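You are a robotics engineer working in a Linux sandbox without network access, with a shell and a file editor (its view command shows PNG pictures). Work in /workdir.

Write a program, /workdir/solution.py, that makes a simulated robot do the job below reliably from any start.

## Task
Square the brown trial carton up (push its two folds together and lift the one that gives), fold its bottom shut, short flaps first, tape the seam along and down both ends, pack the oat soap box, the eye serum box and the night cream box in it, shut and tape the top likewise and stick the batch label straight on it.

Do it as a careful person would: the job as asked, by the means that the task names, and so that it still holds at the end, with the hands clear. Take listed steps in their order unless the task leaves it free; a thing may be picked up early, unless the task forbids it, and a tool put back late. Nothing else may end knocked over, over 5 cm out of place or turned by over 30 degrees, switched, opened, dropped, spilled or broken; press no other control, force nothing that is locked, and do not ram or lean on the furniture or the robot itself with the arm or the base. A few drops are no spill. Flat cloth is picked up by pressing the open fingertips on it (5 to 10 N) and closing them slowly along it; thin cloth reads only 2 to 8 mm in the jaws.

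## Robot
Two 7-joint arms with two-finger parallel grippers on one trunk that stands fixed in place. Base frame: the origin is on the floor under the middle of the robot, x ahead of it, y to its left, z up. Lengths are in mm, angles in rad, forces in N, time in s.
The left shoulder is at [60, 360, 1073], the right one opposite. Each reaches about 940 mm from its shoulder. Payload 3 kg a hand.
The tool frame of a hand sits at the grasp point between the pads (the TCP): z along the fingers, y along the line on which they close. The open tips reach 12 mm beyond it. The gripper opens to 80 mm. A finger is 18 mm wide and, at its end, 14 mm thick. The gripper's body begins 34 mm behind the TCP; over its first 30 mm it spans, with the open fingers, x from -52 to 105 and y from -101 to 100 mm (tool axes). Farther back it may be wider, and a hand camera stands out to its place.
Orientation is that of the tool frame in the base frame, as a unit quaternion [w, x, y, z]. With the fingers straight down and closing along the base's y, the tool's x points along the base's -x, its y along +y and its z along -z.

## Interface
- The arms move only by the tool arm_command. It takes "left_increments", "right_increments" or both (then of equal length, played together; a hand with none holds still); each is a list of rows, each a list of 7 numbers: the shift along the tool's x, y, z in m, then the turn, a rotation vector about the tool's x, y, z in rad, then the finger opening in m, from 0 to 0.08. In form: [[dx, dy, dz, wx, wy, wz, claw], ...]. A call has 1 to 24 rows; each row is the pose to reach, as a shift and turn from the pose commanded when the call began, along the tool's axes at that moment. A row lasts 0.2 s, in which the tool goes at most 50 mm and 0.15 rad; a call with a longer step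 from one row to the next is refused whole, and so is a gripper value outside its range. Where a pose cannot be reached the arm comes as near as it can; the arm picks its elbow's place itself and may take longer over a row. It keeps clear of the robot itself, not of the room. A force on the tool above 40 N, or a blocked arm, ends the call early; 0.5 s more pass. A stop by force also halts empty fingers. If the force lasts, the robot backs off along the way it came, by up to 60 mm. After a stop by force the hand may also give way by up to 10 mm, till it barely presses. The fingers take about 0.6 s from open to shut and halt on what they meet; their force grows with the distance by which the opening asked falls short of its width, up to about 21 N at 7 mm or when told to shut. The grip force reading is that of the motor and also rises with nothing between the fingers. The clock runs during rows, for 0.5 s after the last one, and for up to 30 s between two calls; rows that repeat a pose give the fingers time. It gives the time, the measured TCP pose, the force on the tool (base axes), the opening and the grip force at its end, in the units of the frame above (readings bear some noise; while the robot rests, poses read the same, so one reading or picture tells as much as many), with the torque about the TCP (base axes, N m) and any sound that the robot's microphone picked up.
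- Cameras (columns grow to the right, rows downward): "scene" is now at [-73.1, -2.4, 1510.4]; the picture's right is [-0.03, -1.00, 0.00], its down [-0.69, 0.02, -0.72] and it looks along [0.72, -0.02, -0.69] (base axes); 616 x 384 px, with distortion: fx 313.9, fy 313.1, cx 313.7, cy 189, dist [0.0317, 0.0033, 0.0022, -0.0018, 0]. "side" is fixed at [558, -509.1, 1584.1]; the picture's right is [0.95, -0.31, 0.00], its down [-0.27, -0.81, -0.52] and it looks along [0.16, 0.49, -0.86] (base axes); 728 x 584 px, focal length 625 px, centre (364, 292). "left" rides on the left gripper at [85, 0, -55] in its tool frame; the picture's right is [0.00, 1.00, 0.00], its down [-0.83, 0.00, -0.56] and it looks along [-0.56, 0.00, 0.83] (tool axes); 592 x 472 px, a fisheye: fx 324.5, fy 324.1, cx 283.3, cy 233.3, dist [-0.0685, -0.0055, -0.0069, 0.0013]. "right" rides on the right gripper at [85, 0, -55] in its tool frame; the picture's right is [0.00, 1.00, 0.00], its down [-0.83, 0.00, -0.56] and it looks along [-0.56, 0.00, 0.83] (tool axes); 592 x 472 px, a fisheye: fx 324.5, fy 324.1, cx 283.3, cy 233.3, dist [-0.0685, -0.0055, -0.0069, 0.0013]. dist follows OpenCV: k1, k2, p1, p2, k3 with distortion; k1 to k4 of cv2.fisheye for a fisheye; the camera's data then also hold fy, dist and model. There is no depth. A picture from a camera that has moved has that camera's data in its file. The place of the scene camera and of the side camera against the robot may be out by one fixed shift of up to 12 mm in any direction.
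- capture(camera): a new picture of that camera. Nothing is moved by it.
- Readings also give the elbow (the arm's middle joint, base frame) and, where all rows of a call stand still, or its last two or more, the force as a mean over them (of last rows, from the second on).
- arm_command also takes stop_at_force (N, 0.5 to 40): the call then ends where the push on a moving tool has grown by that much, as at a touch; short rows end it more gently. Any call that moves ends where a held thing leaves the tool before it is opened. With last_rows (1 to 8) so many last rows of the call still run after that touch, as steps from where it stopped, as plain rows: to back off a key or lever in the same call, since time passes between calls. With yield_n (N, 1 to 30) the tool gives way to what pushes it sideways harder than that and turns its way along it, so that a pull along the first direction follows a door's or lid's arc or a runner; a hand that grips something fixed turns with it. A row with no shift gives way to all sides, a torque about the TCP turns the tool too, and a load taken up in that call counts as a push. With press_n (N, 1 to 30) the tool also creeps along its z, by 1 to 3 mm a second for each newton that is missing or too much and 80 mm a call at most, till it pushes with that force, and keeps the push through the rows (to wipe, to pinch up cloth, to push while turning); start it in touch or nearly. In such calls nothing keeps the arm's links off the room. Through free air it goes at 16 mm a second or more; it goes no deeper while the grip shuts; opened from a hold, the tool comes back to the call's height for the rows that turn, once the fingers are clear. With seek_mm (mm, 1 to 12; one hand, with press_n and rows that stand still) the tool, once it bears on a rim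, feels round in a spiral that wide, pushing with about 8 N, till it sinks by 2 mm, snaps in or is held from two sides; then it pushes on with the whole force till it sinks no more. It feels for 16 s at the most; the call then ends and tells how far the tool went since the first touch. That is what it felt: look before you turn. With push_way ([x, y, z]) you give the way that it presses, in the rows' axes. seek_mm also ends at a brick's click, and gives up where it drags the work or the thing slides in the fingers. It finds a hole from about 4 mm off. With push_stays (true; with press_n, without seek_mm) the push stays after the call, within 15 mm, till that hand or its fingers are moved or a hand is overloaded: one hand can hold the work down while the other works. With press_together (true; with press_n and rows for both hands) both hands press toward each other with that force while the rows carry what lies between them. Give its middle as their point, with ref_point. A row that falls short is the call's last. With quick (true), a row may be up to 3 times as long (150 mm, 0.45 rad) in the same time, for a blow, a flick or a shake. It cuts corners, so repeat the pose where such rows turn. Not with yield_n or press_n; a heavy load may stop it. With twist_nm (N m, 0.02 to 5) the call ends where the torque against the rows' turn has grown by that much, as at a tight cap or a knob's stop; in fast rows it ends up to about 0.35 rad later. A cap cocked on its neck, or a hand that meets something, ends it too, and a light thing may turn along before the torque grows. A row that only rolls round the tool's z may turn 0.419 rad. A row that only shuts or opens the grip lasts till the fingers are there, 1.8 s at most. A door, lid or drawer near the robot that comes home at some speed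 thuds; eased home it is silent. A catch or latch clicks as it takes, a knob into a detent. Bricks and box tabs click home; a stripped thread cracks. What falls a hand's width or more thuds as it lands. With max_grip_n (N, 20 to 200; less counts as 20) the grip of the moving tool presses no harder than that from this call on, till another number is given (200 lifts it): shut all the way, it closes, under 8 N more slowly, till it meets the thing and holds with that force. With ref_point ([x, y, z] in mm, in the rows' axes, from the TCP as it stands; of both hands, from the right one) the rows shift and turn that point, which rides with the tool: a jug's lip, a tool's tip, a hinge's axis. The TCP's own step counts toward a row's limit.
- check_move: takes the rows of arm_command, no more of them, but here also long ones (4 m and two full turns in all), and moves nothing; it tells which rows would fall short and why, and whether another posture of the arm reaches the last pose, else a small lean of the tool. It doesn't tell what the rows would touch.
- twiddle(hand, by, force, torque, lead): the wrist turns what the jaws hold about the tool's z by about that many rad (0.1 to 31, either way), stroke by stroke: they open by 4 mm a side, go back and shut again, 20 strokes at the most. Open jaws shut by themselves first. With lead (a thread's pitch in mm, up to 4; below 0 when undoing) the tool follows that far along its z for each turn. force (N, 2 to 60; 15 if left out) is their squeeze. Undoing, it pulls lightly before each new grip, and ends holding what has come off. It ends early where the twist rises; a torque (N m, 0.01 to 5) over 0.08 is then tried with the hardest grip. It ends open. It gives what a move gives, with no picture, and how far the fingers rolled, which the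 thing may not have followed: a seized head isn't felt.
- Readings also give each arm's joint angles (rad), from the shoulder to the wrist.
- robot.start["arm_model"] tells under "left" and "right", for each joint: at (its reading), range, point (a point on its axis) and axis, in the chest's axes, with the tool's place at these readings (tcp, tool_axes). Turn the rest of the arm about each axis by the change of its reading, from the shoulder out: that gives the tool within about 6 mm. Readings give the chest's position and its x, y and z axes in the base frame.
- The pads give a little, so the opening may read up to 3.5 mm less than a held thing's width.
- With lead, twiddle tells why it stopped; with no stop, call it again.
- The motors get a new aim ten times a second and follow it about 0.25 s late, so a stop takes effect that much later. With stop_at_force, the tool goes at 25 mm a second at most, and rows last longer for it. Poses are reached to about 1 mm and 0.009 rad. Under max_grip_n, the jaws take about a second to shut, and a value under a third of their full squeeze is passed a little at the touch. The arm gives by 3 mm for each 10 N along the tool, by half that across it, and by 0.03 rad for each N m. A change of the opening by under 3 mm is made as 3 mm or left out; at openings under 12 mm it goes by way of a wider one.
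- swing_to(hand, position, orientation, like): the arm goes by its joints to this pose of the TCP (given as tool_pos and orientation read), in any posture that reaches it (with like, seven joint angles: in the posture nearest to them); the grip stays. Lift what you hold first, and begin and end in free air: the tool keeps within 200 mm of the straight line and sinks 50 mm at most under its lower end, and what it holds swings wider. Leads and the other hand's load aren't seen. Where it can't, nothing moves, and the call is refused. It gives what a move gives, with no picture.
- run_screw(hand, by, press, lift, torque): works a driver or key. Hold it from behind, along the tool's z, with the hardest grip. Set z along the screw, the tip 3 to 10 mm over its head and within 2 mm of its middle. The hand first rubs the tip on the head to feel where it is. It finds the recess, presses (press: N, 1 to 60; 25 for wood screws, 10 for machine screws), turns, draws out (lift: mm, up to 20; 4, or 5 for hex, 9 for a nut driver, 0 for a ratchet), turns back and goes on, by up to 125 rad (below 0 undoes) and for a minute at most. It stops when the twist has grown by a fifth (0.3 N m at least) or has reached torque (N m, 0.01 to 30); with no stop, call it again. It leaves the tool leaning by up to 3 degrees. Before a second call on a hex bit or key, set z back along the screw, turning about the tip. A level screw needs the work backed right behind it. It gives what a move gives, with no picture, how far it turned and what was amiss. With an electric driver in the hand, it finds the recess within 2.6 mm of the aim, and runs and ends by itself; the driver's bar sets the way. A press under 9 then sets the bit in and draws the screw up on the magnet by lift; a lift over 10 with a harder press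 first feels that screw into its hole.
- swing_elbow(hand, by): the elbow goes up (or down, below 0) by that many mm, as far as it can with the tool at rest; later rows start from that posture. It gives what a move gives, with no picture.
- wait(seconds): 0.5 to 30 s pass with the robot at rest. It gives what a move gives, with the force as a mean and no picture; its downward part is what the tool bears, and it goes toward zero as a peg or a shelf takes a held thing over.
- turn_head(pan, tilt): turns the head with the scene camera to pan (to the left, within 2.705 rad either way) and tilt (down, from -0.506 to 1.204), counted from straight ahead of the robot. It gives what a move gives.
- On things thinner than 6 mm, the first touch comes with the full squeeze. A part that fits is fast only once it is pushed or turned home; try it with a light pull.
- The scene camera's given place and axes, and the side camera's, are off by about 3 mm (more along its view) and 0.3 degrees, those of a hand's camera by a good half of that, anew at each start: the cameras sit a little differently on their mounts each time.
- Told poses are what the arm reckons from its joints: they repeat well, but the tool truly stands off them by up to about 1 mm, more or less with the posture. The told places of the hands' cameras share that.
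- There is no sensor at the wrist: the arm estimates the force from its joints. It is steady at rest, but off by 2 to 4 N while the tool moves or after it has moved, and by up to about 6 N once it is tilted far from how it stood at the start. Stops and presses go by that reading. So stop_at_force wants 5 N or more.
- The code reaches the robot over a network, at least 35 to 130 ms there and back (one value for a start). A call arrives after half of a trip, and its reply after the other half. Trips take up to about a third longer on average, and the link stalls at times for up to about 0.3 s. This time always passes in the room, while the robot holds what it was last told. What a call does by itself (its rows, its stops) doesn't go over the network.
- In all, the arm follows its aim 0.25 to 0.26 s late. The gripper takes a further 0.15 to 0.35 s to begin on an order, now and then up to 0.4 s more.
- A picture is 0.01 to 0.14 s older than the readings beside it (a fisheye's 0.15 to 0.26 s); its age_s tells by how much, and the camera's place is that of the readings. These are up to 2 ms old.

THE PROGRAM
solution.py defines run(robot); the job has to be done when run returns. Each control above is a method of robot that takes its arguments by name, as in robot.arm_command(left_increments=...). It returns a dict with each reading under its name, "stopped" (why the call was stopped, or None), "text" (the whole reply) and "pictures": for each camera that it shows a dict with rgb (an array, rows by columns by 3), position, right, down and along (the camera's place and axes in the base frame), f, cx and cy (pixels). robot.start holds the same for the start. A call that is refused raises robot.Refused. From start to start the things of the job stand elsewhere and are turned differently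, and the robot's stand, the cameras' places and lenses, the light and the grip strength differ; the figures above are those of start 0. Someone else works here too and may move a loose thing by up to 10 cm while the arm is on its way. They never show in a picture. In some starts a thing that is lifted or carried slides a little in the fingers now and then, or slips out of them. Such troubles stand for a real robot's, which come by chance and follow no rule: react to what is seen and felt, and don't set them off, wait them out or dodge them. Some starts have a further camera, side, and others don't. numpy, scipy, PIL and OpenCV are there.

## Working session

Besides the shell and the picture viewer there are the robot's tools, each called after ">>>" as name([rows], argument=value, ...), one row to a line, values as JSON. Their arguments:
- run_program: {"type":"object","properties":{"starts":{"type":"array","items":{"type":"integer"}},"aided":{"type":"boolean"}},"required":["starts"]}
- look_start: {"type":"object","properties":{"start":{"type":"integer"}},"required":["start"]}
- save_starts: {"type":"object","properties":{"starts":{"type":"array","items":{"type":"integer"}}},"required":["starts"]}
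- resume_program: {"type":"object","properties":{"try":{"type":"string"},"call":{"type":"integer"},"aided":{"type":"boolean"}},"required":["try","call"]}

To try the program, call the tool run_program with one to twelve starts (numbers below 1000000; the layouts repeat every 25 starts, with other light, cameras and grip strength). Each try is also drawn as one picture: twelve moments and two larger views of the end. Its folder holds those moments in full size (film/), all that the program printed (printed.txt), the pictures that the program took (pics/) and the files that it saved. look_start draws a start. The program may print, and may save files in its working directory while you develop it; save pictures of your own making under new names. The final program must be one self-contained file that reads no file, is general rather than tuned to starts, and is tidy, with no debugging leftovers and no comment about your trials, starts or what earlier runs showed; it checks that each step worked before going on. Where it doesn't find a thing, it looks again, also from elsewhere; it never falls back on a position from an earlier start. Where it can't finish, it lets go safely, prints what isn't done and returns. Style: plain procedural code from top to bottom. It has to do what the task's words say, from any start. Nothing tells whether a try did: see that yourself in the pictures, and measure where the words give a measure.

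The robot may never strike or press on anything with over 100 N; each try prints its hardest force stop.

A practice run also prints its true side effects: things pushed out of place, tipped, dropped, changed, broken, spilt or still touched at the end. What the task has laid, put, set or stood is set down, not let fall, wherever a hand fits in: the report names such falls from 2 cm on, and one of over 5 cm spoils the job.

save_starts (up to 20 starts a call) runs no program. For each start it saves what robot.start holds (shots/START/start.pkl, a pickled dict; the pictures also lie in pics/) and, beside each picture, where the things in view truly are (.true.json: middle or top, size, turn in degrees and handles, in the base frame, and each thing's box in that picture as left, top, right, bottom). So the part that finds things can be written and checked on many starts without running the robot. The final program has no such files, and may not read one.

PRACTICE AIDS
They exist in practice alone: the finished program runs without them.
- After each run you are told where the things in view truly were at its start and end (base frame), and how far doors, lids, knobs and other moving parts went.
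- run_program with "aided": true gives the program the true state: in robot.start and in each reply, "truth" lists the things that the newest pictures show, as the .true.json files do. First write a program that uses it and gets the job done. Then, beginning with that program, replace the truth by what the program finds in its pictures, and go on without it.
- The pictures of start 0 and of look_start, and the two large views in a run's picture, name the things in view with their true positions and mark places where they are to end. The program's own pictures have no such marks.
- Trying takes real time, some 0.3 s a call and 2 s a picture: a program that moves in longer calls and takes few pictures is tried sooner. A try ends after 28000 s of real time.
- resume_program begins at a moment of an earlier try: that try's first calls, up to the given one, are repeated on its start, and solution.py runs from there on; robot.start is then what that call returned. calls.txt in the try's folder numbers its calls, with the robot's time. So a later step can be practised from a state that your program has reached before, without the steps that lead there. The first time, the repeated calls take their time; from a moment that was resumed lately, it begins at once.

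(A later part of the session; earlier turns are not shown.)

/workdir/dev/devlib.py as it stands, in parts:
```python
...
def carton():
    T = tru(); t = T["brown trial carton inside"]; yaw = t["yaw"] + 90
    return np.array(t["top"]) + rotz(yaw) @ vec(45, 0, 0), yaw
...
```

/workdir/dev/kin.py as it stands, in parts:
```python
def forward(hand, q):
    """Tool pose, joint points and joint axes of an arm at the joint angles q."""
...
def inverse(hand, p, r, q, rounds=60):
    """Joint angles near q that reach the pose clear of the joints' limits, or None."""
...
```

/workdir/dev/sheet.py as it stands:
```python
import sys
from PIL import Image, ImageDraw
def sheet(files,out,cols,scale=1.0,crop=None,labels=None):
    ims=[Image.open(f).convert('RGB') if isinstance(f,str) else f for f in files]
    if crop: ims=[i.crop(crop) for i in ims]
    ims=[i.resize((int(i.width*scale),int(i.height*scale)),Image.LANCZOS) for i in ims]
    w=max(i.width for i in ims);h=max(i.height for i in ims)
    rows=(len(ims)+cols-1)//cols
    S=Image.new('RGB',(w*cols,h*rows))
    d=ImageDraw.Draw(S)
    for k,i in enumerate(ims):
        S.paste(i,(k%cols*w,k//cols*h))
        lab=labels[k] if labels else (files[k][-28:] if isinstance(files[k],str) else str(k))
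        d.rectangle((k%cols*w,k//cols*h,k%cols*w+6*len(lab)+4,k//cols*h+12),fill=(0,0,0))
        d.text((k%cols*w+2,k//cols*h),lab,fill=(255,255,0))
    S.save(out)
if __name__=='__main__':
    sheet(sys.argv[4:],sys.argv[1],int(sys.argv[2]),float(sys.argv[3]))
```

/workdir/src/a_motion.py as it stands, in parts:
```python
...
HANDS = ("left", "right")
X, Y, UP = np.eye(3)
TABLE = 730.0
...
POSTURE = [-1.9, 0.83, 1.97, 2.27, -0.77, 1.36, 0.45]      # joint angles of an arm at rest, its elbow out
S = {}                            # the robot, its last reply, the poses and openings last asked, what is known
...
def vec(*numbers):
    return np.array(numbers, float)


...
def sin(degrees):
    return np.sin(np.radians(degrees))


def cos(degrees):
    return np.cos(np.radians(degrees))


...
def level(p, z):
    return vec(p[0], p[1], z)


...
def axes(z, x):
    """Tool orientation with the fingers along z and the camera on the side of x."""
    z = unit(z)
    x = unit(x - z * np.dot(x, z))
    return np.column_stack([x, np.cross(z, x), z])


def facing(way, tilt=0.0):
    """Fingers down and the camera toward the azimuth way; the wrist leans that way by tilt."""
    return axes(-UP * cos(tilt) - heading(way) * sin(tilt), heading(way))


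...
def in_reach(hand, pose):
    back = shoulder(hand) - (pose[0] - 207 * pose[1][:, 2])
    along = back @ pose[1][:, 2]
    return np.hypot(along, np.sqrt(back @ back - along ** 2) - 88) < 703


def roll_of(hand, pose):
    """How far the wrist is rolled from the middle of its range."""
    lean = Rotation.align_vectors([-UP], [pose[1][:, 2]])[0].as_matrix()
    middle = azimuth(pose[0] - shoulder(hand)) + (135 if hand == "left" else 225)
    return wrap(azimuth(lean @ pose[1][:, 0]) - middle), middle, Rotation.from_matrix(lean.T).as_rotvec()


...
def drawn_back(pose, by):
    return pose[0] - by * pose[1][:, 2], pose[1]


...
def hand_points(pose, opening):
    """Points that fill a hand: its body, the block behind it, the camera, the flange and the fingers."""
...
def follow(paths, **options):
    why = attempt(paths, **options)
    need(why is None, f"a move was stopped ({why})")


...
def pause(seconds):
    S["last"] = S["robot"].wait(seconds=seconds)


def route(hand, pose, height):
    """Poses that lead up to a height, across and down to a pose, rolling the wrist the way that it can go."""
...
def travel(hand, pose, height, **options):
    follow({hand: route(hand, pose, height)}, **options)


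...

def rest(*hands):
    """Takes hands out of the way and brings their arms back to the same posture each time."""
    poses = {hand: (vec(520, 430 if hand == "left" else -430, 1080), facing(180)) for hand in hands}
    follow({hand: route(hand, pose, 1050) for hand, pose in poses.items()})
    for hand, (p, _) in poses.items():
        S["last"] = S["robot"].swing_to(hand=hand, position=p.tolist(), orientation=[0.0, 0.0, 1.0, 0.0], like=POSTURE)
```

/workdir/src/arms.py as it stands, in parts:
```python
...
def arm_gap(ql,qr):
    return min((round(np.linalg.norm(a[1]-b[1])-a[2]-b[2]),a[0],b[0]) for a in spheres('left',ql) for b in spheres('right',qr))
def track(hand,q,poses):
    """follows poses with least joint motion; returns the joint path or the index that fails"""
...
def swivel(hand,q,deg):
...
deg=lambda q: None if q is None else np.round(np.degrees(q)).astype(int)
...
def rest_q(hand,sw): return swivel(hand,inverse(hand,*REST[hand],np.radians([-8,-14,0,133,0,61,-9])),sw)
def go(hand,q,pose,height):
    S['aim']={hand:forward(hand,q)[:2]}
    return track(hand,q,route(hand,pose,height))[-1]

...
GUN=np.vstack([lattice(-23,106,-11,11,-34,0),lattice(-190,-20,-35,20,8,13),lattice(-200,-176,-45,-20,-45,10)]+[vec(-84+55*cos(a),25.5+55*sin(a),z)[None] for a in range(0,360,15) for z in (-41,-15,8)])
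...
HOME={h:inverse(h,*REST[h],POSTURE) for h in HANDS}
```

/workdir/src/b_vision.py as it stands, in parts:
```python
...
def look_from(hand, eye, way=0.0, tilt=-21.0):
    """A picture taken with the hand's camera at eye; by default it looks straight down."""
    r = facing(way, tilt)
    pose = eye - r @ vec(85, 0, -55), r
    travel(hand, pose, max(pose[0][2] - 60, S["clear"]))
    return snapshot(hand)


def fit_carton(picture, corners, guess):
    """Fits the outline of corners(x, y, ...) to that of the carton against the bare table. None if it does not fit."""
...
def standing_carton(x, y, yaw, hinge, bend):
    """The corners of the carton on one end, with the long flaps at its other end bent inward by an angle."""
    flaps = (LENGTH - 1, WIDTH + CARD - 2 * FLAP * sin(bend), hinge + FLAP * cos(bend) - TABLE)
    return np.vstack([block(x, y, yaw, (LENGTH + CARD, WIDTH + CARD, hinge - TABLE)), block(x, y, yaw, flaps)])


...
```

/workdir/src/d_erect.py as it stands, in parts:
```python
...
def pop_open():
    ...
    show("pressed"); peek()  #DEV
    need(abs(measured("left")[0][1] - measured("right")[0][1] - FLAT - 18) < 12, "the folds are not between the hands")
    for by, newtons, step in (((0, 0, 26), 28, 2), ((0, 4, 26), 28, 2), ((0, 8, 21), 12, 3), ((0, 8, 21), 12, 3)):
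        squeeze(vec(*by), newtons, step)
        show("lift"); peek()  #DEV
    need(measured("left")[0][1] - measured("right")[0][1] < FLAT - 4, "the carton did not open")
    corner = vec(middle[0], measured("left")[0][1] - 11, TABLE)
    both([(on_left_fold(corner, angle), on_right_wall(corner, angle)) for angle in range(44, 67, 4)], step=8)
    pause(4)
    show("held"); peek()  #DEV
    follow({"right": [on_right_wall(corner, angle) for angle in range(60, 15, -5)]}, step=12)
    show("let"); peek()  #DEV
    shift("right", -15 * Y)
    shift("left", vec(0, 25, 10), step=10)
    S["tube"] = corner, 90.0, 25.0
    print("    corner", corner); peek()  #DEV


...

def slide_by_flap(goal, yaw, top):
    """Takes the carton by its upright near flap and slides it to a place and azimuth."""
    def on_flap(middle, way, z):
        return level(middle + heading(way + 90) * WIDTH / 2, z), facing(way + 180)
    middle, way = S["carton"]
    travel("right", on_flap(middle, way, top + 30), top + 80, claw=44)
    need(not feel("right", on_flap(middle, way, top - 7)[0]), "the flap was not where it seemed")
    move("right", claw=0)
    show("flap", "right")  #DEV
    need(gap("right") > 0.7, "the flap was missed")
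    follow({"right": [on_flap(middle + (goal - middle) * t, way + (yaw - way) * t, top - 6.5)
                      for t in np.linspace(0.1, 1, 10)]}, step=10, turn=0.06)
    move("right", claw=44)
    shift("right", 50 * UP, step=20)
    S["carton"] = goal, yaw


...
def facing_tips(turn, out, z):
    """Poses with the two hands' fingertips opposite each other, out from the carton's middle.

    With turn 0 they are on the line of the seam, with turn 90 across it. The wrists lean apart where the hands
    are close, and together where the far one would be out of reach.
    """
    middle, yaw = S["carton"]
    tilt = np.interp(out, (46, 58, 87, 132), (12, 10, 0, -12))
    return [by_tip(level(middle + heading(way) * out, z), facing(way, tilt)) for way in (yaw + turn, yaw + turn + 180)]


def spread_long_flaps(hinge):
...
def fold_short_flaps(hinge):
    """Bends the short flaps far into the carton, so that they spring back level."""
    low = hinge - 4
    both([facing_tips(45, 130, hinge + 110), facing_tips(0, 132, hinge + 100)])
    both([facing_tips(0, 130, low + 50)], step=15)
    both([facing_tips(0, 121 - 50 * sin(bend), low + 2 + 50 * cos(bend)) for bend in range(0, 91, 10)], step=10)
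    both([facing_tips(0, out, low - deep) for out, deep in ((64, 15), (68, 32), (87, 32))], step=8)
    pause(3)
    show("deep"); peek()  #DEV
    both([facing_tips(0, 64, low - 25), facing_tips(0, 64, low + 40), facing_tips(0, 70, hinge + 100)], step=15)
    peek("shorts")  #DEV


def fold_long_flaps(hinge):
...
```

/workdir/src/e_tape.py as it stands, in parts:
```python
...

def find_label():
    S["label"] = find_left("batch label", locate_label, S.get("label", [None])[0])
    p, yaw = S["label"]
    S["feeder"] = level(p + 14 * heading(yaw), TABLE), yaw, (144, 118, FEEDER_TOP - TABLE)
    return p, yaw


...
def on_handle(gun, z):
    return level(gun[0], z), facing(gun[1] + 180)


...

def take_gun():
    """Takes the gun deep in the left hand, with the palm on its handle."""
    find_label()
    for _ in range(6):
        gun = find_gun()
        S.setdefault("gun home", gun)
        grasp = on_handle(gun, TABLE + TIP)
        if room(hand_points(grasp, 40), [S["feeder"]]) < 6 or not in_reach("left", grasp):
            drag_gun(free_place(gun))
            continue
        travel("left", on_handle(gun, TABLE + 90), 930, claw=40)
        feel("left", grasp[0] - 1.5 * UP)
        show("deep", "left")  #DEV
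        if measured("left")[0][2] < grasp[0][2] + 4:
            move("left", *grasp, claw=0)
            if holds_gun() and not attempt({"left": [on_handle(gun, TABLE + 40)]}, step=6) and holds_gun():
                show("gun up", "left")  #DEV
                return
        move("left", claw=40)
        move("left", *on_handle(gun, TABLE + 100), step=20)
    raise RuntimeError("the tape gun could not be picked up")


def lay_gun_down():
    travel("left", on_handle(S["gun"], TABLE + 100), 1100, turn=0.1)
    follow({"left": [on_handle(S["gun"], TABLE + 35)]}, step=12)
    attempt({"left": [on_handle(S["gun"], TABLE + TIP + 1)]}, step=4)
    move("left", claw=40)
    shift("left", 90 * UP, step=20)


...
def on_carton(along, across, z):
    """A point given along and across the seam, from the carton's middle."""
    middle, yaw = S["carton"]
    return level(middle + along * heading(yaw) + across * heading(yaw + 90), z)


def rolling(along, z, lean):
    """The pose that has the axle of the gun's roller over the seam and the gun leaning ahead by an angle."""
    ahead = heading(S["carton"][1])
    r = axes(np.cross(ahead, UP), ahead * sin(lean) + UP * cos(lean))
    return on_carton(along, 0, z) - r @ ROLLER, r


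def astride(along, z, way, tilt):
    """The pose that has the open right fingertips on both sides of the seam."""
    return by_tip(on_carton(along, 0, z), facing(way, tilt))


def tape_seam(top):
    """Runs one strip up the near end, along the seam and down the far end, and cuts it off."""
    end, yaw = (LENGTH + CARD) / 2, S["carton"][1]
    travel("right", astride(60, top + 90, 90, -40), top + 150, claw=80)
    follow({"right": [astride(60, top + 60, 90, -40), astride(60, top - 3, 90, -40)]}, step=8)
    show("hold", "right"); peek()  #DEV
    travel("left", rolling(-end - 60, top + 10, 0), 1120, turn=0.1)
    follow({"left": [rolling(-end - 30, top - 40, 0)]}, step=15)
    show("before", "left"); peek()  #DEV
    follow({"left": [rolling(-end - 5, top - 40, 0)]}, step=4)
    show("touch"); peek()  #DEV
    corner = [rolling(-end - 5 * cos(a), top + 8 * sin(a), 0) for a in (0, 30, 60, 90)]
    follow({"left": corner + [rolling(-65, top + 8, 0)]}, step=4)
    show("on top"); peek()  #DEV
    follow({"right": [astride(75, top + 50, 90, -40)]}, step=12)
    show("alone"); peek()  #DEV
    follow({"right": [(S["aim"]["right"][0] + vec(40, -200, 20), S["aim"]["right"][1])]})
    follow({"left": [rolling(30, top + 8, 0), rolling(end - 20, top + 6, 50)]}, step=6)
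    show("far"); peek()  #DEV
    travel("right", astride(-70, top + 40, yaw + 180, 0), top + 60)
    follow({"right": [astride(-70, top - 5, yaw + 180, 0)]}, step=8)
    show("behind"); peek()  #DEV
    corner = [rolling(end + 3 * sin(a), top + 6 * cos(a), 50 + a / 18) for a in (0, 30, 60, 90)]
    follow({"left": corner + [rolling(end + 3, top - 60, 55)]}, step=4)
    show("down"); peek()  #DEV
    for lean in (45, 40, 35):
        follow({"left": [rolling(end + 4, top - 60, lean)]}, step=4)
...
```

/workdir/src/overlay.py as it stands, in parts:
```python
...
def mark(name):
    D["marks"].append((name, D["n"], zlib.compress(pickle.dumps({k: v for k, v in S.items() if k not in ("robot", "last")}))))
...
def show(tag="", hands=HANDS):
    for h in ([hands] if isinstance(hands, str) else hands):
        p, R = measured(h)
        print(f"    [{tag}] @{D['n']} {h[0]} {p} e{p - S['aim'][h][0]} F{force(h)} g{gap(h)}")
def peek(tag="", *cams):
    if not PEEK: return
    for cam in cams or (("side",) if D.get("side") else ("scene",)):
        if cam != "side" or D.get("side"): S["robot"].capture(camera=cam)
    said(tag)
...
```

```bash
cd /workdir/src; nproc; cat > /tmp/t5.py <<'E'
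exec(open('/workdir/src/arms.py').read())
from multiprocessing import Pool
end=113
lo,hi=np.array(S['model']['left']['range']).T
def path(top,g0=0):
    return [rolling(-end - 40, top + 10, g0),rolling(-end - 30, top - 40, g0),rolling(-end - 5, top - 40, g0),rolling(-end, top +8, g0),rolling(-65, top +8, g0),rolling(30, top + 8, max(g0,10)), rolling(end - 20, top + 6, 50),rolling(end+3, top - 60, 55),rolling(end+3, top - 60, 35),rolling(end + 35, top - 50, 35), rolling(end + 35, top + 40, 35)]
def job(a):
    cx,cy,yaw,top,g0=a
    S['carton']=(vec(cx,cy,0),yaw); P=path(top,g0); rng=np.random.default_rng(0); best=(-99,None,0); n=0
    for _ in range(40):
        q=inverse('left',*P[0],rng.uniform(lo,hi),80)
        if q is None: continue
        n+=1
        Q=track('left',q,P)
        if Q[-1] is None: best=max(best,(-50+len(Q),deg(q),0),key=lambda b:b[0]); continue
        A=np.array(Q); m=np.degrees(min((A-lo).min(),(hi-A).min()))
        best=max(best,(round(m),deg(q),round(swivel('left',q,None))),key=lambda b:b[0])
    return a,n,best
with Pool() as p:
    for r in p.imap(job,[(700,cy,yaw,top,g) for top in (908.5,835) for g in (0,15) for cy in (-20,40) for yaw in (25,35,45,55)]): print(r)
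E
time python3 /tmp/t5.py
```

```text
2
((700, -20, 25, 908.5, 0), 17, (-42, array([119,  52, -87, 128, 159,  69,  64]), 0))
((700, -20, 35, 908.5, 0), 0, (-99, None, 0))
((700, -20, 45, 908.5, 0), 0, (-99, None, 0))
((700, -20, 55, 908.5, 0), 0, (-99, None, 0))
((700, 40, 25, 908.5, 0), 17, (-42, array([120,  39, -91, 135, 151,  72,  55]), 0))
((700, 40, 35, 908.5, 0), 15, (8, array([ 25,   6,  14, 125, 156,  43,  17]), 1))
((700, 40, 45, 908.5, 0), 0, (-99, None, 0))
((700, 40, 55, 908.5, 0), 0, (-99, None, 0))
((700, -20, 25, 908.5, 15), 26, (-42, array([108,  42, -81, 124, 152,  69,  73]), 0))
((700, -20, 35, 908.5, 15), 18, (9, array([ 31,  14,   8, 114, 155,  40,  33]), 2))
((700, -20, 45, 908.5, 15), 0, (-99, None, 0))
((700, -20, 55, 908.5, 15), 0, (-99, None, 0))
((700, 40, 25, 908.5, 15), 26, (-42, array([110,  46, -89, 131, 151,  78,  76]), 0))
((700, 40, 35, 908.5, 15), 18, (15, array([-12,  12,  48, 122, 148,  41,  31]), 9))
((700, 40, 45, 908.5, 15), 0, (-99, None, 0))
((700, 40, 55, 908.5, 15), 0, (-99, None, 0))
((700, -20, 25, 835, 0), 16, (-42, array([-73, -38, 109, 128, 159,  69,  46]), 0))
((700, -20, 35, 835, 0), 0, (-99, None, 0))
((700, -20, 45, 835, 0), 0, (-99, None, 0))
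((700, -20, 55, 835, 0), 0, (-99, None, 0))
((700, 40, 25, 835, 0), 17, (-42, array([107,  33, -75, 136, 153,  74,  43]), 0))
((700, 40, 35, 835, 0), 17, (8, array([-24,  28,  64, 125, 156,  44,  -8]), 25))
((700, 40, 45, 835, 0), 0, (-99, None, 0))
((700, 40, 55, 835, 0), 0, (-99, None, 0))
((700, -20, 25, 835, 15), 17, (-42, array([101,  45, -71, 125, 158,  74,  67]), 0))
((700, -20, 35, 835, 15), 18, (7, array([ 30,  20,   8, 116, 157,  48,  28]), 3))
((700, -20, 45, 835, 15), 0, (-99, None, 0))
((700, -20, 55, 835, 15), 0, (-99, None, 0))
((700, 40, 25, 835, 15), 17, (-42, array([103,  50, -78, 132, 158,  83,  71]), 0))
((700, 40, 35, 835, 15), 18, (15, array([-23,  28,  58, 122, 149,  43,  14]), 24))
((700, 40, 45, 835, 15), 0, (-99, None, 0))
((700, 40, 55, 835, 15), 0, (-99, None, 0))
real	0m16.443s
user	0m30.976s
sys	0m0.128s
```

```bash
cd /workdir/src; cat > /tmp/t5.py <<'E'
exec(open('/workdir/src/arms.py').read())
from multiprocessing import Pool
end=113
lo,hi=np.array(S['model']['left']['range']).T
def path(top,g0=0):
    return [rolling(-end - 30, top - 40, g0),rolling(-end - 5, top - 40, g0),rolling(-end, top +8, g0),rolling(-65, top +8, g0),rolling(30, top + 8, max(g0,10)), rolling(end - 20, top + 6, 50),rolling(end+3, top - 60, 55),rolling(end+3, top - 60, 35),rolling(end + 30, top - 50, 35), rolling(end + 30, top + 40, 35)]
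def job(a):
    cx,cy,yaw,g0=a; out=[]
    for top in (908.5,835):
      for gy in (520,720):
        S['carton']=(vec(cx,cy,0),yaw); P=path(top,g0)
        ql=go('left',HOME['left'],on_handle((vec(700,gy,0),10),743),930)
        S['aim']={'left':forward('left',ql)[:2]}
        R=route('left',rolling(-end - 35, top + 25, g0),1120)
        Q=track('left',ql,R+P)
        if Q[-1] is None: out.append(f'x{len(Q)-len(R)}'); continue
        A=np.array(Q); M=np.degrees(np.minimum(A-lo,hi-A)); out.append(f"{M.min():.0f}(j{M.min(0).argmin()+1}) q4 {np.degrees(A[:,3].min()):.0f}")
    pts=np.vstack([np.vstack([hand_points(p,22),p[0]+GUN@p[1].T]) for p in P])
    return a,out,'card foot',round((pts[:,0]-0.51*(pts[:,2]-730)).max())
with Pool() as p:
    for r in p.imap(job,[(cx,cy,yaw,g) for cx in (655,705) for g in (15,25) for cy in (20,60) for yaw in (30,35,40)]): print(r)
E
time python3 /tmp/t5.py
```

```text
((655, 20, 30, 15), ['x-1', 'x-1', 'x-1', 'x-1'], 'card foot', 873)
((655, 20, 35, 15), ['x-1', 'x-1', 'x-1', 'x-1'], 'card foot', 857)
((655, 20, 40, 15), ['x-1', 'x-1', 'x-1', 'x-1'], 'card foot', 838)
((655, 60, 30, 15), ['x1', 'x1', 'x-1', 'x-1'], 'card foot', 873)
((655, 60, 35, 15), ['x-1', 'x-1', 'x-1', 'x-1'], 'card foot', 857)
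((655, 60, 40, 15), ['x-1', 'x-1', 'x-1', 'x-1'], 'card foot', 838)
((655, 20, 30, 25), ['x1', 'x1', 'x0', 'x0'], 'card foot', 873)
((655, 20, 35, 25), ['x-1', 'x-1', 'x-1', 'x-1'], 'card foot', 857)
((655, 20, 40, 25), ['x-1', 'x-1', 'x-1', 'x-1'], 'card foot', 838)
((655, 60, 30, 25), ['x1', 'x1', 'x0', 'x0'], 'card foot', 873)
((655, 60, 35, 25), ['x-1', 'x-1', 'x-1', 'x-1'], 'card foot', 857)
((655, 60, 40, 25), ['x-1', 'x-1', 'x-1', 'x-1'], 'card foot', 838)
((705, 20, 30, 15), ['x1', 'x1', 'x0', 'x0'], 'card foot', 923)
((705, 20, 35, 15), ['x-1', 'x-1', 'x-1', 'x-1'], 'card foot', 907)
((705, 20, 40, 15), ['x-1', 'x-1', 'x-1', 'x-1'], 'card foot', 888)
((705, 60, 30, 15), ['x1', 'x1', 'x0', 'x0'], 'card foot', 923)
((705, 60, 35, 15), ['x-1', 'x-1', 'x-1', 'x-1'], 'card foot', 907)
((705, 60, 40, 15), ['x-1', 'x-1', 'x-1', 'x-1'], 'card foot', 888)
((705, 20, 30, 25), ['x1', 'x1', 'x0', 'x0'], 'card foot', 923)
((705, 20, 35, 25), ['x-1', 'x-1', 'x-1', 'x-1'], 'card foot', 907)
((705, 20, 40, 25), ['x-1', 'x-1', 'x-1', 'x-1'], 'card foot', 888)
((705, 60, 30, 25), ['x1', 'x1', 'x0', 'x0'], 'card foot', 923)
((705, 60, 35, 25), ['x1', 'x1', 'x0', 'x0'], 'card foot', 907)
((705, 60, 40, 25), ['x-1', 'x-1', 'x-1', 'x-1'], 'card foot', 888)
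real	0m4.564s
user	0m8.059s
sys	0m0.140s
```

```bash
cd /workdir/src; cat > /tmp/t5.py <<'E'
exec(open('/workdir/src/arms.py').read())
from multiprocessing import Pool
end=113
lo,hi=np.array(S['model']['left']['range']).T
def path(top,g0=0):
    return [rolling(-end - 35, top + 25, g0),rolling(-end - 30, top - 40, g0),rolling(-end - 5, top - 40, g0),rolling(-end, top +8, g0),rolling(-65, top +8, g0),rolling(30, top + 8, max(g0,10)), rolling(end - 20, top + 6, 50),rolling(end+3, top - 60, 55),rolling(end+3, top - 60, 35),rolling(end + 30, top - 50, 35), rolling(end + 30, top + 40, 35)]
def job(a):
    cx,cy,yaw,g0,sw=a; out=[]
    for top in (908.5,835):
      for gy in (520,720):
        S['carton']=(vec(cx,cy,0),yaw); P=path(top,g0)
        ql=go('left',HOME['left'] if sw else rest_q('left',0),on_handle((vec(700,gy,0),10),743),930)
        R=[on_handle((vec(700,gy,0),10),900),(vec(650,400,1100),facing(190)),(vec(620,300,1150),axes(-Y,UP+0.5*X))]
        Q=track('left',ql,R+P)
        if Q[-1] is None: out.append(f'x{len(Q)-len(R)}'); continue
        A=np.array(Q); M=np.degrees(np.minimum(A-lo,hi-A)); out.append(f"{M.min():.0f}(j{M.min(0).argmin()+1}) q4 {np.degrees(A[:,3].min()):.0f}")
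        if a==(705,60,35,25,1) and gy==520: print(np.array([deg(q) for q in Q]))
    return a,out
with Pool() as p:
    for r in p.imap(job,[(cx,cy,yaw,g,sw) for sw in (0,1) for cx in (655,705) for g in (15,25) for cy in (20,60) for yaw in (35,40)]): print(r)
E
time python3 /tmp/t5.py
```

```text
[[-66  55  65  98 -55  65  26]
 [-76  38  89 104 -39  78  32]
 [-84  50  85 116  44  68  95]
 [-44  46  84 114 143  21  13]
 [-41  50  77 116 140  26  11]
 [-41  53  77 113 135  24  13]
 [-44  50  82 111 135  19  17]
 [-43  56  83 105 124  14  24]
 [-42  64  83  96  89  10  51]
 [-30  64  63  74  67  27 103]
 [-25  74  57  62  63  33 109]
 [-33  69  66  78  68  25  81]
 [-30  68  63  72  65  28  87]
 [-30  60  63  72  63  27  97]]
[[-66  55  65  98 -55  65  26]
 [-76  38  89 104 -39  78  32]
 [-84  50  85 116  44  68  95]
 [-42  57  80 115 142  23   2]
 [-39  63  73 115 136  27   1]
 [-40  64  74 112 132  25   5]
 [-42  61  78 111 134  21   7]
 [-42  66  79 106 123  16  14]
 [-41  71  80  96  91  11  42]
 [-29  71  62  72  68  29  96]
 [-22  81  55  56  63  36 105]
 [-31  75  64  75  68  27  75]
 [-28  75  61  69  65  30  82]
 [-30  66  63  72  65  28  89]]
((655, 20, 35, 15, 0), ['9(j5) q4 78', '9(j5) q4 78', '8(j5) q4 74', '8(j5) q4 75'])
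((655, 20, 40, 15, 0), ['x1', 'x1', 'x1', 'x1'])
((655, 60, 35, 15, 0), ['13(j5) q4 80', '13(j5) q4 79', '12(j5) q4 76', '12(j5) q4 76'])
((655, 60, 40, 15, 0), ['5(j5) q4 86', '5(j5) q4 79', '5(j5) q4 82', '5(j5) q4 79'])
((655, 20, 35, 25, 0), ['13(j5) q4 78', '13(j5) q4 78', '12(j5) q4 74', '12(j5) q4 75'])
((655, 20, 40, 25, 0), ['5(j5) q4 85', '5(j5) q4 79', '5(j5) q4 81', '5(j5) q4 79'])
((655, 60, 35, 25, 0), ['17(j5) q4 80', '17(j5) q4 79', '16(j5) q4 76', '16(j5) q4 76'])
((655, 60, 40, 25, 0), ['9(j5) q4 86', '9(j5) q4 79', '8(j5) q4 83', '8(j5) q4 79'])
((705, 20, 35, 15, 0), ['13(j7) q4 59', '13(j7) q4 59', '13(j5) q4 53', '12(j5) q4 53'])
((705, 20, 40, 15, 0), ['5(j5) q4 68', '5(j5) q4 68', '5(j5) q4 64', '5(j5) q4 64'])
((705, 60, 35, 15, 0), ['12(j7) q4 61', '12(j7) q4 61', '16(j7) q4 56', '15(j7) q4 56'])
((705, 60, 40, 15, 0), ['9(j5) q4 70', '9(j5) q4 70', '8(j5) q4 66', '8(j5) q4 66'])
((705, 20, 35, 25, 0), ['13(j7) q4 59', '13(j7) q4 59', '16(j7) q4 53', '16(j7) q4 53'])
((705, 20, 40, 25, 0), ['10(j5) q4 68', '10(j5) q4 68', '9(j5) q4 64', '9(j5) q4 64'])
((705, 60, 35, 25, 0), ['12(j7) q4 61', '12(j7) q4 61', '16(j7) q4 56', '15(j7) q4 56'])
((705, 60, 40, 25, 0), ['14(j5) q4 70', '13(j5) q4 70', '13(j5) q4 66', '12(j5) q4 66'])
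((655, 20, 35, 15, 1), ['6(j5) q4 78', '6(j5) q4 75', '8(j5) q4 74', '7(j5) q4 74'])
((655, 20, 40, 15, 1), ['x1', 'x1', 'x1', 'x1'])
((655, 60, 35, 15, 1), ['11(j5) q4 80', '10(j5) q4 75', '12(j5) q4 76', '12(j5) q4 75'])
((655, 60, 40, 15, 1), ['5(j5) q4 85', '5(j5) q4 75', '5(j5) q4 81', '5(j5) q4 75'])
((655, 20, 35, 25, 1), ['11(j5) q4 78', '10(j5) q4 75', '12(j5) q4 74', '12(j5) q4 74'])
((655, 20, 40, 25, 1), ['5(j5) q4 83', '5(j5) q4 75', '5(j5) q4 80', '5(j5) q4 75'])
((655, 60, 35, 25, 1), ['15(j5) q4 80', '15(j5) q4 75', '17(j5) q4 76', '16(j5) q4 75'])
((655, 60, 40, 25, 1), ['6(j5) q4 85', '6(j5) q4 75', '8(j5) q4 82', '8(j5) q4 75'])
((705, 20, 35, 15, 1), ['11(j5) q4 59', 'x1', '13(j5) q4 53', 'x1'])
((705, 20, 40, 15, 1), ['5(j5) q4 67', 'x1', '5(j5) q4 63', 'x1'])
((705, 60, 35, 15, 1), ['11(j7) q4 62', 'x1', '14(j7) q4 56', 'x1'])
((705, 60, 40, 15, 1), ['6(j5) q4 70', '6(j5) q4 70', '8(j5) q4 65', 'x1'])
((705, 20, 35, 25, 1), ['11(j7) q4 60', '11(j7) q4 60', '15(j7) q4 54', '15(j7) q4 54'])
((705, 20, 40, 25, 1), ['6(j5) q4 68', '6(j5) q4 68', '9(j5) q4 63', '8(j5) q4 63'])
((705, 60, 35, 25, 1), ['10(j7) q4 62', '10(j7) q4 62', '14(j7) q4 56', '14(j7) q4 56'])
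((705, 60, 40, 25, 1), ['11(j5) q4 70', '10(j5) q4 70', '13(j5) q4 65', '13(j5) q4 66'])
real	0m5.365s
user	0m9.915s
sys	0m0.097s
```

```bash
cd /workdir/src; cat > /tmp/t6.py <<'E'
exec(open('/workdir/src/arms.py').read())
lo,hi=np.array(S['model']['left']['range']).T
def marg(Q):
    if Q[-1] is None: return f'x{len(Q)}'
    A=np.array(Q); M=np.degrees(np.minimum(A-lo,hi-A)); return f"{M.min():.0f}(j{M.min(0).argmin()+1}) q4 {np.degrees(A[:,3].min()):.0f}"
for cx in (655,705):
  for cy in (20,40,60):
    S['carton']=(vec(cx,cy,0),35); print('C',cx,cy)
    for hinge in (907.5,834):
        low=hinge-4
        seq=[facing_tips(90, 100, hinge + 110),facing_tips(90, 58, hinge + 100), facing_tips(90, 58, hinge + 55),facing_tips(90, 121, hinge + 12),facing_tips(90, 110, hinge + 110),
         facing_tips(45, 130, hinge + 110), facing_tips(0, 132, hinge + 100),facing_tips(0, 130, low + 50),facing_tips(0, 64, low - 15),facing_tips(0, 87, low - 32),facing_tips(0, 70, hinge + 100),
         facing_tips(45, 130, hinge + 100), facing_tips(90, 150, hinge + 90),facing_tips(90, 152, hinge + 32),facing_tips(90, 58, hinge + 42),facing_tips(90, 46, hinge + 1)]
        P=[track(h,go(h,HOME[h],seq[0][k],hinge+140),[s[k] for s in seq]) for k,h in enumerate(HANDS)]
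        print('  ',[arm_gap(a,b)[0] for a,b in zip(*P) if a is not None and b is not None],marg(P[0]),marg(P[1]))
    for way in (125,-55):
        pose=on_carton(0,-13*np.sign(way),760),facing(way,-22)
        q=go('right',HOME['right'],drawn_back(pose,200),950)
        print('   pack',way,in_reach('right',pose),round(roll_of('right',pose)[0]),q is not None and marg(track('right',q,[pose])))
E
time python3 /tmp/t6.py
```

```text
C 655 20
   [55, 71, 72, 61, 54, 58, 9, 14, 22, 13, 15, 59, 80, 88, 72, 60] 27(j2) q4 70 27(j2) q4 75
   [60, 73, 74, 63, 59, 58, 15, 18, 21, 14, 18, 59, 86, 93, 73, 60] 22(j2) q4 75 22(j2) q4 79
   pack 125 True -132 26(j7) q4 81
   pack -55 True 46 28(j2) q4 80
C 655 40
   [56, 72, 73, 62, 55, 58, 9, 13, 21, 12, 14, 59, 81, 89, 73, 60] 27(j2) q4 73 27(j2) q4 71
   [60, 74, 74, 63, 60, 58, 14, 17, 20, 13, 16, 59, 87, 94, 74, 60] 22(j2) q4 78 22(j2) q4 76
   pack 125 True -133 25(j7) q4 78
   pack -55 True 45 26(j2) q4 75
C 655 60
   [56, 72, 74, 62, 55, 58, 7, 12, 19, 11, 13, 59, 82, 89, 74, 60] 27(j2) q4 75 26(j2) q4 68
   [61, 74, 74, 63, 61, 58, 13, 16, 19, 12, 15, 59, 87, 94, 74, 60] 22(j2) q4 80 21(j2) q4 73
   pack 125 True -134 24(j7) q4 74
   pack -55 True 44 25(j2) q4 71
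C 705 20
   [38, 55, 57, 46, 38, 58, -9, -4, 5, -4, -4, 59, 64, 72, 58, 53] 23(j2) q4 46 23(j2) q4 55
   [44, 58, 59, 50, 44, 58, -2, 1, 5, -4, 1, 59, 70, 77, 58, 52] 17(j2) q4 55 18(j2) q4 61
   pack 125 True -130 22(j2) q4 62
   pack -55 True 49 22(j2) q4 65
C 705 40
   [37, 55, 57, 46, 37, 58, -8, -3, 5, -4, -3, 59, 63, 72, 58, 53] 23(j2) q4 51 23(j2) q4 50
   [44, 58, 59, 49, 44, 58, -2, 1, 5, -4, 1, 59, 70, 76, 58, 52] 18(j2) q4 58 18(j2) q4 57
   pack 125 True -131 20(j2) q4 58
   pack -55 True 47 21(j2) q4 60
C 705 60
   [35, 53, 56, 45, 34, 59, -8, -4, 5, -5, -3, 59, 61, 71, 57, 53] 24(j2) q4 55 22(j2) q4 43
   [43, 57, 58, 48, 43, 58, -2, 1, 4, -4, 1, 59, 69, 76, 58, 52] 19(j2) q4 62 17(j2) q4 53
   pack 125 True -132 18(j2) q4 52
   pack -55 True 46 18(j2) q4 53
real	0m2.371s
user	0m2.458s
sys	0m0.068s
```

```bash
cd /workdir/src; sed -i 's/tilt = np.interp(out, (46, 58, 87, 132), (12, 10, 0, -12))/tilt = np.interp(out, (46, 58, 87, 132, 152), (12, 10, 3, -4, -12))/' d_erect.py
sed -i 's/for cx in (655,705)/for cx in (655,697)/; s/for cy in (20,40,60)/for cy in (50,70)/; s/vec(cx,cy,0),35/vec(cx,cy,0),37/' /tmp/t6.py; python3 /tmp/t6.py
sed -i 's/for sw in (0,1) for cx in (655,705) for g in (15,25) for cy in (20,60) for yaw in (35,40)/for sw in (0,) for cx in (655,697) for g in (20,) for cy in (50,70) for yaw in (35,37,39)/' /tmp/t5.py; python3 /tmp/t5.py
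```

```text
C 655 50
   [75, 68, 69, 92, 80, 122, 50, 52, 28, 30, 25, 122, 81, 85, 69, 60] 27(j2) q4 71 26(j2) q4 67
   [79, 70, 70, 95, 85, 122, 54, 55, 27, 30, 27, 122, 87, 89, 70, 60] 22(j2) q4 75 21(j2) q4 72
   pack 125 True -134 25(j7) q4 76
   pack -55 True 44 26(j2) q4 73
C 655 70
   [75, 68, 69, 93, 80, 122, 49, 51, 26, 28, 23, 122, 81, 85, 69, 60] 27(j2) q4 73 25(j2) q4 63
   [79, 70, 71, 95, 85, 122, 53, 54, 26, 29, 25, 122, 87, 89, 70, 60] 22(j2) q4 77 20(j2) q4 69
   pack 125 True -135 24(j7) q4 72
   pack -55 True 43 24(j2) q4 68
C 697 50
   [58, 52, 55, 77, 63, 122, 36, 39, 16, 17, 12, 122, 65, 70, 55, 51] 24(j2) q4 52 23(j2) q4 47
   [64, 56, 56, 79, 69, 122, 42, 42, 15, 17, 15, 122, 72, 74, 56, 50] 19(j2) q4 59 18(j2) q4 56
   pack 125 True -132 21(j2) q4 59
   pack -55 True 46 21(j2) q4 60
C 697 70
   [52, 47, 50, 73, 57, 122, 36, 39, 15, 16, 11, 122, 60, 66, 51, 46] 24(j2) q4 55 27(j2) q4 39
   [63, 55, 56, 78, 68, 122, 41, 42, 14, 16, 14, 122, 71, 73, 56, 49] 19(j2) q4 62 17(j2) q4 50
   pack 125 True -133 19(j2) q4 54
   pack -55 True 45 19(j2) q4 53
((655, 50, 35, 20, 0), ['14(j5) q4 79', '14(j5) q4 79', '13(j5) q4 76', '13(j5) q4 76'])
((655, 50, 37, 20, 0), ['11(j5) q4 82', '11(j5) q4 79', '10(j5) q4 79', '10(j5) q4 79'])
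((655, 50, 39, 20, 0), ['8(j5) q4 85', '7(j5) q4 79', '7(j5) q4 81', '7(j5) q4 79'])
((655, 70, 35, 20, 0), ['16(j5) q4 80', '16(j5) q4 79', '15(j5) q4 76', '15(j5) q4 76'])
((655, 70, 37, 20, 0), ['13(j5) q4 83', '13(j5) q4 79', '12(j5) q4 79', '12(j5) q4 79'])
((655, 70, 39, 20, 0), ['10(j5) q4 85', '10(j5) q4 79', '9(j5) q4 82', '9(j5) q4 79'])
((697, 50, 35, 20, 0), ['14(j7) q4 64', '14(j7) q4 64', '17(j5) q4 59', '16(j5) q4 59'])
((697, 50, 37, 20, 0), ['15(j5) q4 68', '15(j5) q4 68', '14(j5) q4 63', '13(j5) q4 63'])
((697, 50, 39, 20, 0), ['11(j5) q4 71', '11(j5) q4 71', '11(j5) q4 67', '10(j5) q4 67'])
((697, 70, 35, 20, 0), ['14(j7) q4 65', '14(j7) q4 65', '17(j7) q4 60', '17(j7) q4 60'])
((697, 70, 37, 20, 0), ['16(j7) q4 68', '16(j7) q4 69', '16(j5) q4 64', '15(j5) q4 64'])
((697, 70, 39, 20, 0), ['13(j5) q4 72', '13(j5) q4 72', '12(j5) q4 67', '12(j5) q4 68'])
```

```bash
cd /workdir/src; python3 - <<'E'
import re
p='/workdir/src/a_motion.py'; t=open(p).read()
t=re.sub(r'POSTURE = .*','''ELBOW_OUT = [-1.9, 0.83, 1.97, 2.27, -0.77, 1.36, 0.45]      # joint angles of an arm at rest
ELBOW_UP = [-0.15, -0.24, 0.0, 2.32, 0.0, 1.07, -0.15]''',t)
t=t.replace('def rest(*hands):','def rest(*hands, posture=ELBOW_OUT):').replace('like=POSTURE)','like=posture)')
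open(p,'w').write(t)
p='/workdir/src/d_erect.py'; t=open(p).read()
t=t.replace('''def slide_by_flap(goal, yaw, top):''','''def look_at_carton(hinge, bend):
    """Finds the standing carton from above, with the right hand."""
    middle, yaw = S["carton"]
    for eye in (level(middle, 1300), level(middle - 60 * Y, 1330)):
        found = fit_carton(look_from("right", eye), lambda x, y, yaw: standing_carton(x, y, yaw, hinge, bend),
                           (*middle[:2], yaw))
        if found is not None:
            S["carton"] = vec(*found[:2], TABLE), found[2]
            return
    raise RuntimeError("the carton does not stand as it should")


def slide_by_flap(goal, yaw, top):''')
t=t.replace("((64, 15), (68, 32), (87, 32))","((64, 15), (68, 32), (89, 32))").replace("    pause(3)\n    show(\"deep\")","    pause(4)\n    show(\"deep\")")
open(p,'w').write(t)
p='/workdir/src/e_tape.py'; t=open(p).read()
t=t.replace('''    find_label()
    for _ in range(6):''','''    find_label()
    rest("left", posture=ELBOW_UP)
    for _ in range(6):''')
t=t.replace('''                show("gun up", "left")  #DEV
                return
''','''                show("gun up", "left")  #DEV
                return follow({"left": [on_handle(gun, 900), *gun_ready()]}, turn=0.1)
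''')
t=t.replace('''def take_gun():''','''def gun_ready():
    """The way from above the table to where the gun waits, upright and clear of the carton."""
    return [(vec(650, 430, 1100), facing(190)), (vec(620, 340, 1150), axes(-Y, UP + 0.5 * X))]


def take_gun():''')
t=t.replace('''    travel("left", on_handle(S["gun"], TABLE + 100), 1100, turn=0.1)
''','''    follow({"left": [*gun_ready()[::-1], on_handle(S["gun"], 900), on_handle(S["gun"], TABLE + 100)]}, turn=0.1)
''')
a=t.index('    travel("left", rolling(-end - 60'); b=t.index('    show("far")')
t=t[:a]+'''    follow({"left": [rolling(-end - 45, top + 110, 20), rolling(-end - 40, top + 25, 20)]}, turn=0.1)
    follow({"left": [rolling(-end - 30, top - 40, 20)]}, step=15)
    show("before", "left"); peek()  #DEV
    follow({"left": [rolling(-end - 6, top - 40, 20)]}, step=4)
    show("touch"); peek()  #DEV
    corner = [rolling(-end - 6 * cos(a), top + 8 * sin(a), 20) for a in (0, 30, 60, 90)]
    follow({"left": corner + [rolling(-70, top + 7, 15)]}, step=4)
    show("on top"); peek()  #DEV
    follow({"right": [astride(75, top + 50, 90, -40)]}, step=12)
    show("alone"); peek()  #DEV
    follow({"right": [(S["aim"]["right"][0] + vec(40, -200, 20), S["aim"]["right"][1])]})
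    follow({"left": [rolling(30, top + 7, 15), rolling(end - 20, top + 6, 50)]}, step=6)
'''+t[b:]
open(p,'w').write(t)
E
echo "survey park_boxes fetch_carton pop_open bend_square tumble slide_by_flap spread_long_flaps fold_short_flaps fold_long_flaps take_gun tape_seam lay_gun_down" > trace.txt
cat > /tmp/code.py <<'E'
print(S["carton"])
rest("left"); rest("right"); look_at_carton(982.5-75,0)
slide_by_flap(vec(655,55,730),36,982.5); look_at_carton(907.5,0)
spread_long_flaps(907.5); fold_short_flaps(907.5); fold_long_flaps(907.5)
rest(*HANDS); take_gun(); look_at_carton(907.5,44); tape_seam(908.5); lay_gun_down()
mark("done")
E
./mk.py dev "$(cat /tmp/code.py)" 043 slide_by_flap
```

```text
resume 043_start20 call 134
```

>>> resume_program(try="043_start20", call=134, aided=true)

```text
start 20: the program ran to its end; ended at 449 s after 85 calls; force stops 1, the hardest at 56 N; side effects: tc carton back bottom is still touched; tc carton front bottom is still touched; tc gun is still touched; picture: runs/048_start20/film.png
truly, at the start (base frame, mm): brown trial carton middle [655.0, 301.0, 732.0], turned -81.0 degrees; oat soap box middle [682.0, -10.0, 745.0], turned -157.0 degrees; brown trial carton inside top [611.0, 294.0, 808.0], turned -81.0 degrees; eye serum box middle [864.0, -2.0, 747.0], turned -134.0 degrees; night cream box middle [713.0, -260.0, 750.0], turned -39.0 degrees; batch label middle [652.0, 507.0, 805.0], turned -88.0 degrees; brown trial carton left bottom flap middle [565.0, 323.0, 738.0], turned to 0.0 degrees (shut 90.0, open 0.0); brown trial carton front bottom flap middle [567.0, 288.0, 732.0], turned to 0.0 degrees (shut 90.0, open 0.0); brown trial carton left wall middle [649.0, 336.0, 738.0], turned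 to 2.0 degrees (shut 90.0, open 0.0); label feeder middle [678.0, 508.0, 767.0], turned -88.0 degrees; brown trial carton left top flap middle [733.0, 348.0, 738.0], turned to 0.0 degrees (shut 90.0, open 0.0); brown trial carton back bottom flap middle [589.0, 139.0, 741.0], turned to 0.0 degrees (shut 90.0, open 0.0); brown trial carton front top flap middle [742.0, 314.0, 732.0], turned to 0.0 degrees (shut 90.0, open 0.0); brown trial carton back wall middle [677.0, 153.0, 741.0], turned to 178.0 degrees (shut 90.0, open 0.0); brown trial carton back top flap middle [765.0, 166.0, 741.0], turned to 0.0 degrees (shut 90.0, open 0.0)
truly, at the end (base frame, mm): brown trial carton middle [610.0, 129.0, 857.0], turned -142.0 degrees; oat soap box middle [694.0, -304.0, 745.0], turned -180.0 degrees; brown trial carton inside top [658.0, 69.0, 901.0], turned -142.0 degrees; eye serum box middle [905.0, -302.0, 747.0], turned -179.0 degrees; night cream box middle [608.0, -303.0, 750.0], turned -90.0 degrees; batch label middle [652.0, 507.0, 805.0], turned -88.0 degrees; brown trial carton left bottom flap middle [712.0, 113.0, 904.0], turned to 89.6 degrees (shut 90.0, open 0.0); brown trial carton back bottom flap middle [678.0, 32.0, 922.0], turned to 67.5 degrees (shut 90.0, open 0.0); blue tape gun middle [541.0, 51.0, 1157.0], turned -174.0 degrees; brown trial carton front bottom flap middle [634.0, 99.0, 910.0], turned to 85.6 degrees (shut 90.0, open 0.0); brown trial carton left wall middle [743.0, 136.0, 856.0], turned to 87.4 degrees (shut 90.0, open 0.0); brown trial carton back wall middle [700.0, 4.0, 857.0], turned to 92.6 degrees (shut 90.0, open 0.0); brown trial carton right bottom flap middle [598.0, 20.0, 904.0], turned to 89.6 degrees (shut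 90.0, open 0.0); brown trial carton left top flap middle [743.0, 136.0, 772.0], turned to -0.0 degrees (shut 90.0, open 0.0); brown trial carton right wall middle [567.0, -3.0, 857.0], turned to 87.4 degrees (shut 90.0, open 0.0); brown trial carton front top flap middle [611.0, 128.0, 768.0], turned to 1.5 degrees (shut 90.0, open 0.0)
truly, parts that move: brown trial carton left bottom flap turns from 90 (shut) to 0 (open) degrees: 0 at the start, 0 to 152.2 on the way, 89.6 at the end; brown trial carton front bottom flap turns from 90 (shut) to 0 (open) degrees: 0 at the start, -76 to 87.3 on the way, 85.6 at the end; brown trial carton left wall turns from 90 (shut) to 0 (open) degrees: 2 at the start, 2 to 135 on the way, 87.4 at the end; brown trial carton left top flap turns from 90 (shut) to 0 (open) degrees: 0 at the start, 0 to 0 on the way, -0 at the end; brown trial carton back bottom flap turns from 90 (shut) to 0 (open) degrees: 0 at the start, -75.3 to 81.2 on the way, 67.5 at the end; brown trial carton front top flap turns from 90 (shut) to 0 (open) degrees: 0 at the start, -0.5 to 1.5 on the way, 1.5 at the end; brown trial carton back wall turns from 90 (shut) to 0 (open) degrees: 178 at the start, 45 to 178 on the way, 92.6 at the end; brown trial carton back top flap turns from 90 (shut) to 0 (open) degrees: 0 at the start, 0 to 2 on the way, 2 at the end

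END @219 t=449.1 real=261
```

```bash
cd /workdir; sed 's/| inside.*//; s/| C \[.*//' runs/048*/log.txt; tail -8 runs/048*/joints.txt | cut -c1-220; python3 dev/sheet.py /tmp/a.png 2 1 $(ls runs/048*/pics/*_side.png | sort -t/ -k4 -n | tail -4)
```

```text
(array([710.3,  33. , 730. ]), np.float64(89.50992719558779))
    fit [711.   32.8  89.6] 0.984
    T  @143 bb=0 bw=90 fb=0 lb=0 lw=90 rb=-0 rw=90 | mid [707.5  30.5 856. ] az 89.7 
> slide_by_flap @143 t=283
    [flap] @146 r [634.4  33.4 975.1] e[-0.1  0.  -0.4] F[0.4 0.9 0.8] g3.2
    fit [656.5  57.2  36.1] 0.981
    T  @153 bb=0 bw=91 fb=-0 lb=0 lw=89 rb=-0 rw=89 | mid [651.5  54.  856. ] az 36.1 
> spread_long_flaps @153 t=306
    T spread @162 bb=-40 bt=1 bw=91 fb=-41 ft=-0 lb=0 lt=0 lw=89 rb=-0 rw=89 | mid [652.  54. 856.] az 36.3 
> fold_short_flaps @162 t=329
    [deep] @167 l [726.6 107.4 887.6] e[-2.3 -2.6  3.5] F[-4.3 -3.   6.8] g0.0
    [deep] @167 r [585.9   5.7 888.3] e[1.8 1.3 4.2] F[7.2 4.4 5.6] g0.0
    T  @168 bb=-53 bt=1 bw=90 fb=-52 lb=152 lt=0 lw=90 rb=153 rt=-0 rw=90 | mid [656.  57. 856.] az 36.3 
    T shorts @170 bb=-40 bt=1 bw=90 fb=-41 lb=90 lt=0 lw=90 rb=90 rt=-0 rw=90 | mid [658.  58. 856.] az 36.3 
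> fold_long_flaps @170 t=347
    [long] @175 l [629.   94.2 927.5] e[ 1.2 -2.3  6.7] F[ 3.4 -2.  10.5] g0.0
    [long] @175 r [682.8  21.5 927.1] e[-2.3  3.6  6.3] F[-2.1  4.3 10.9] g0.0
    T  @176 bb=81 bt=2 bw=91 fb=78 ft=-0 lb=90 lw=89 rb=90 rt=-0 rw=89 | mid [658.   57.5 856. ] az 36.5 
    T longs @178 bb=45 bt=2 bw=91 fb=43 ft=-0 lb=90 lw=89 rb=90 rt=-0 rw=89 | mid [658.5  57.  856. ] az 36.1 
> take_gun @181 t=369
    white [652.8 508.6   1.4] 0.95 ([652.0, 507.0, 805.0], -88.0, 0)
    white [646.6 506.    1.9] 0.97 ([652.0, 507.0, 805.0], -88.0, 0)
    gun [721.9 643.3  10.5] 0.96 ([764.0, 669.0, 759.0], 10.0, 0)
    [nip] @198 l [721.3 643.3 778.3] e[-0.6 -0.   0.3] F[ 1.  -0.7  0.7] g21.9
    gun [712.7 692.7  10.8] 0.95 ([755.0, 718.0, 759.0], 10.0, 0)
    [deep] @206 l [712.5 692.8 745.9] e[-0.2  0.1 -0. ] F[ 0.5 -1.2  1.6] g40.9
    [gun up] @208 l [712.4 692.9 769.5] e[-0.3  0.2 -0.5] F[ 0.5  0.  -3.6] g22.1
    fit [659.4  57.6  36. ] 0.976
    T  @214 bb=45 bw=91 fb=43 ft=-0 lb=90 lw=89 rb=90 rw=89 | mid [658.5  57.  856. ] az 36.1 
> tape_seam @214 t=433
    [hold] @217 r [710.3  85.3 931.1] e[ 2.3  0.6 15.9] F[ 1.2  0.4 26.5] g80.0
    T  @218 bb=72 bw=93 fb=87 ft=1 lb=90 lt=0 rb=90 rt=-0 rw=87 
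   !! 219 stopped in row 10 (left hand): the force on the tool passed its limit at 56 N (the readings are from after the stop); the commanded pose is now the me
DEV EXC 219     ~~~~~~^^^^^^^^^^^^^^^^^^^^^^^^^^^^^^^^^^^^^^^^^^^^^^^^^^^^^^^^^^^^^^^^^^^^^^^^^^^^^^^^^^^^^^^^^^^
  File "solution.py", line 204, in follow
    need(why is None, f"a move was stopped ({why})")
    ~~~~^^^^^^^^^^^^^^^^^^^^^^^^^^^^^^^^^^^^^^^^^^^^
  File "solution.py", line 149, in need
    raise RuntimeError(trouble)
RuntimeError: a move was stopped (stopped in row 10 (left hand): the force on the tool passed its limit at 56 N (the readings are from after the stop); the commanded pose is now the measured one)

END @219 t=449.1 real=261
210 arm_command [ 620.   340.5 1149.1] [-86  52  84 114  41  72  96] [ 158  608 1262] | [ 520.3 -430.  1080.1] [-108   47  113  130  -44   78   26] [  66 -583 1311]
211 arm_command [ 619.6  340.1 1149.3] [-86  52  84 114  41  72  96] [ 158  608 1262] | [ 580.   -47.2 1205.3] [-43  42 103  99 -56  85 -78] [ 260 -438 1319]
212 arm_command [ 620.   340.3 1149.4] [-86  52  84 114  41  72  96] [ 158  608 1262] | [ 595.9   57.3 1217.9] [ -18   44   91   83  -64   88 -113] [ 294 -349 1301]
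213 wait [ 620.   340.2 1149.5] [-86  52  84 114  41  72  96] [ 158  608 1262] | [ 596.    57.  1217.9] [ -18   44   91   83  -64   88 -113] [ 293 -350 1301]
215 arm_command [ 619.8  340.2 1149.5] [-86  52  84 114  41  72  96] [ 158  608 1262] | [ 660.3   72.9 1126. ] [-19  49  76  83 -41  61  30] [ 323 -364 1266]
216 arm_command [ 619.8  340.1 1149.6] [-86  52  84 114  41  72  96] [ 158  608 1262] | [ 708.1   84.6 1008.8] [ -1  46  42  81  10  42 109] [ 331 -311 1249]
217 arm_command [ 619.5  340.2 1150. ] [-86  52  84 114  41  72  96] [ 158  608 1262] | [710.3  85.3 931.1] [  0  52  40  84  10  32 104] [ 346 -306 1220]
219 arm_command [ 578.9   48.7 1194.9] [-68  44 107 125 122  13  35] [ 209  518 1317] | [713.4  82.5 932.8] [  0  51  40  85  10  31 103] [ 346 -307 1222]
```

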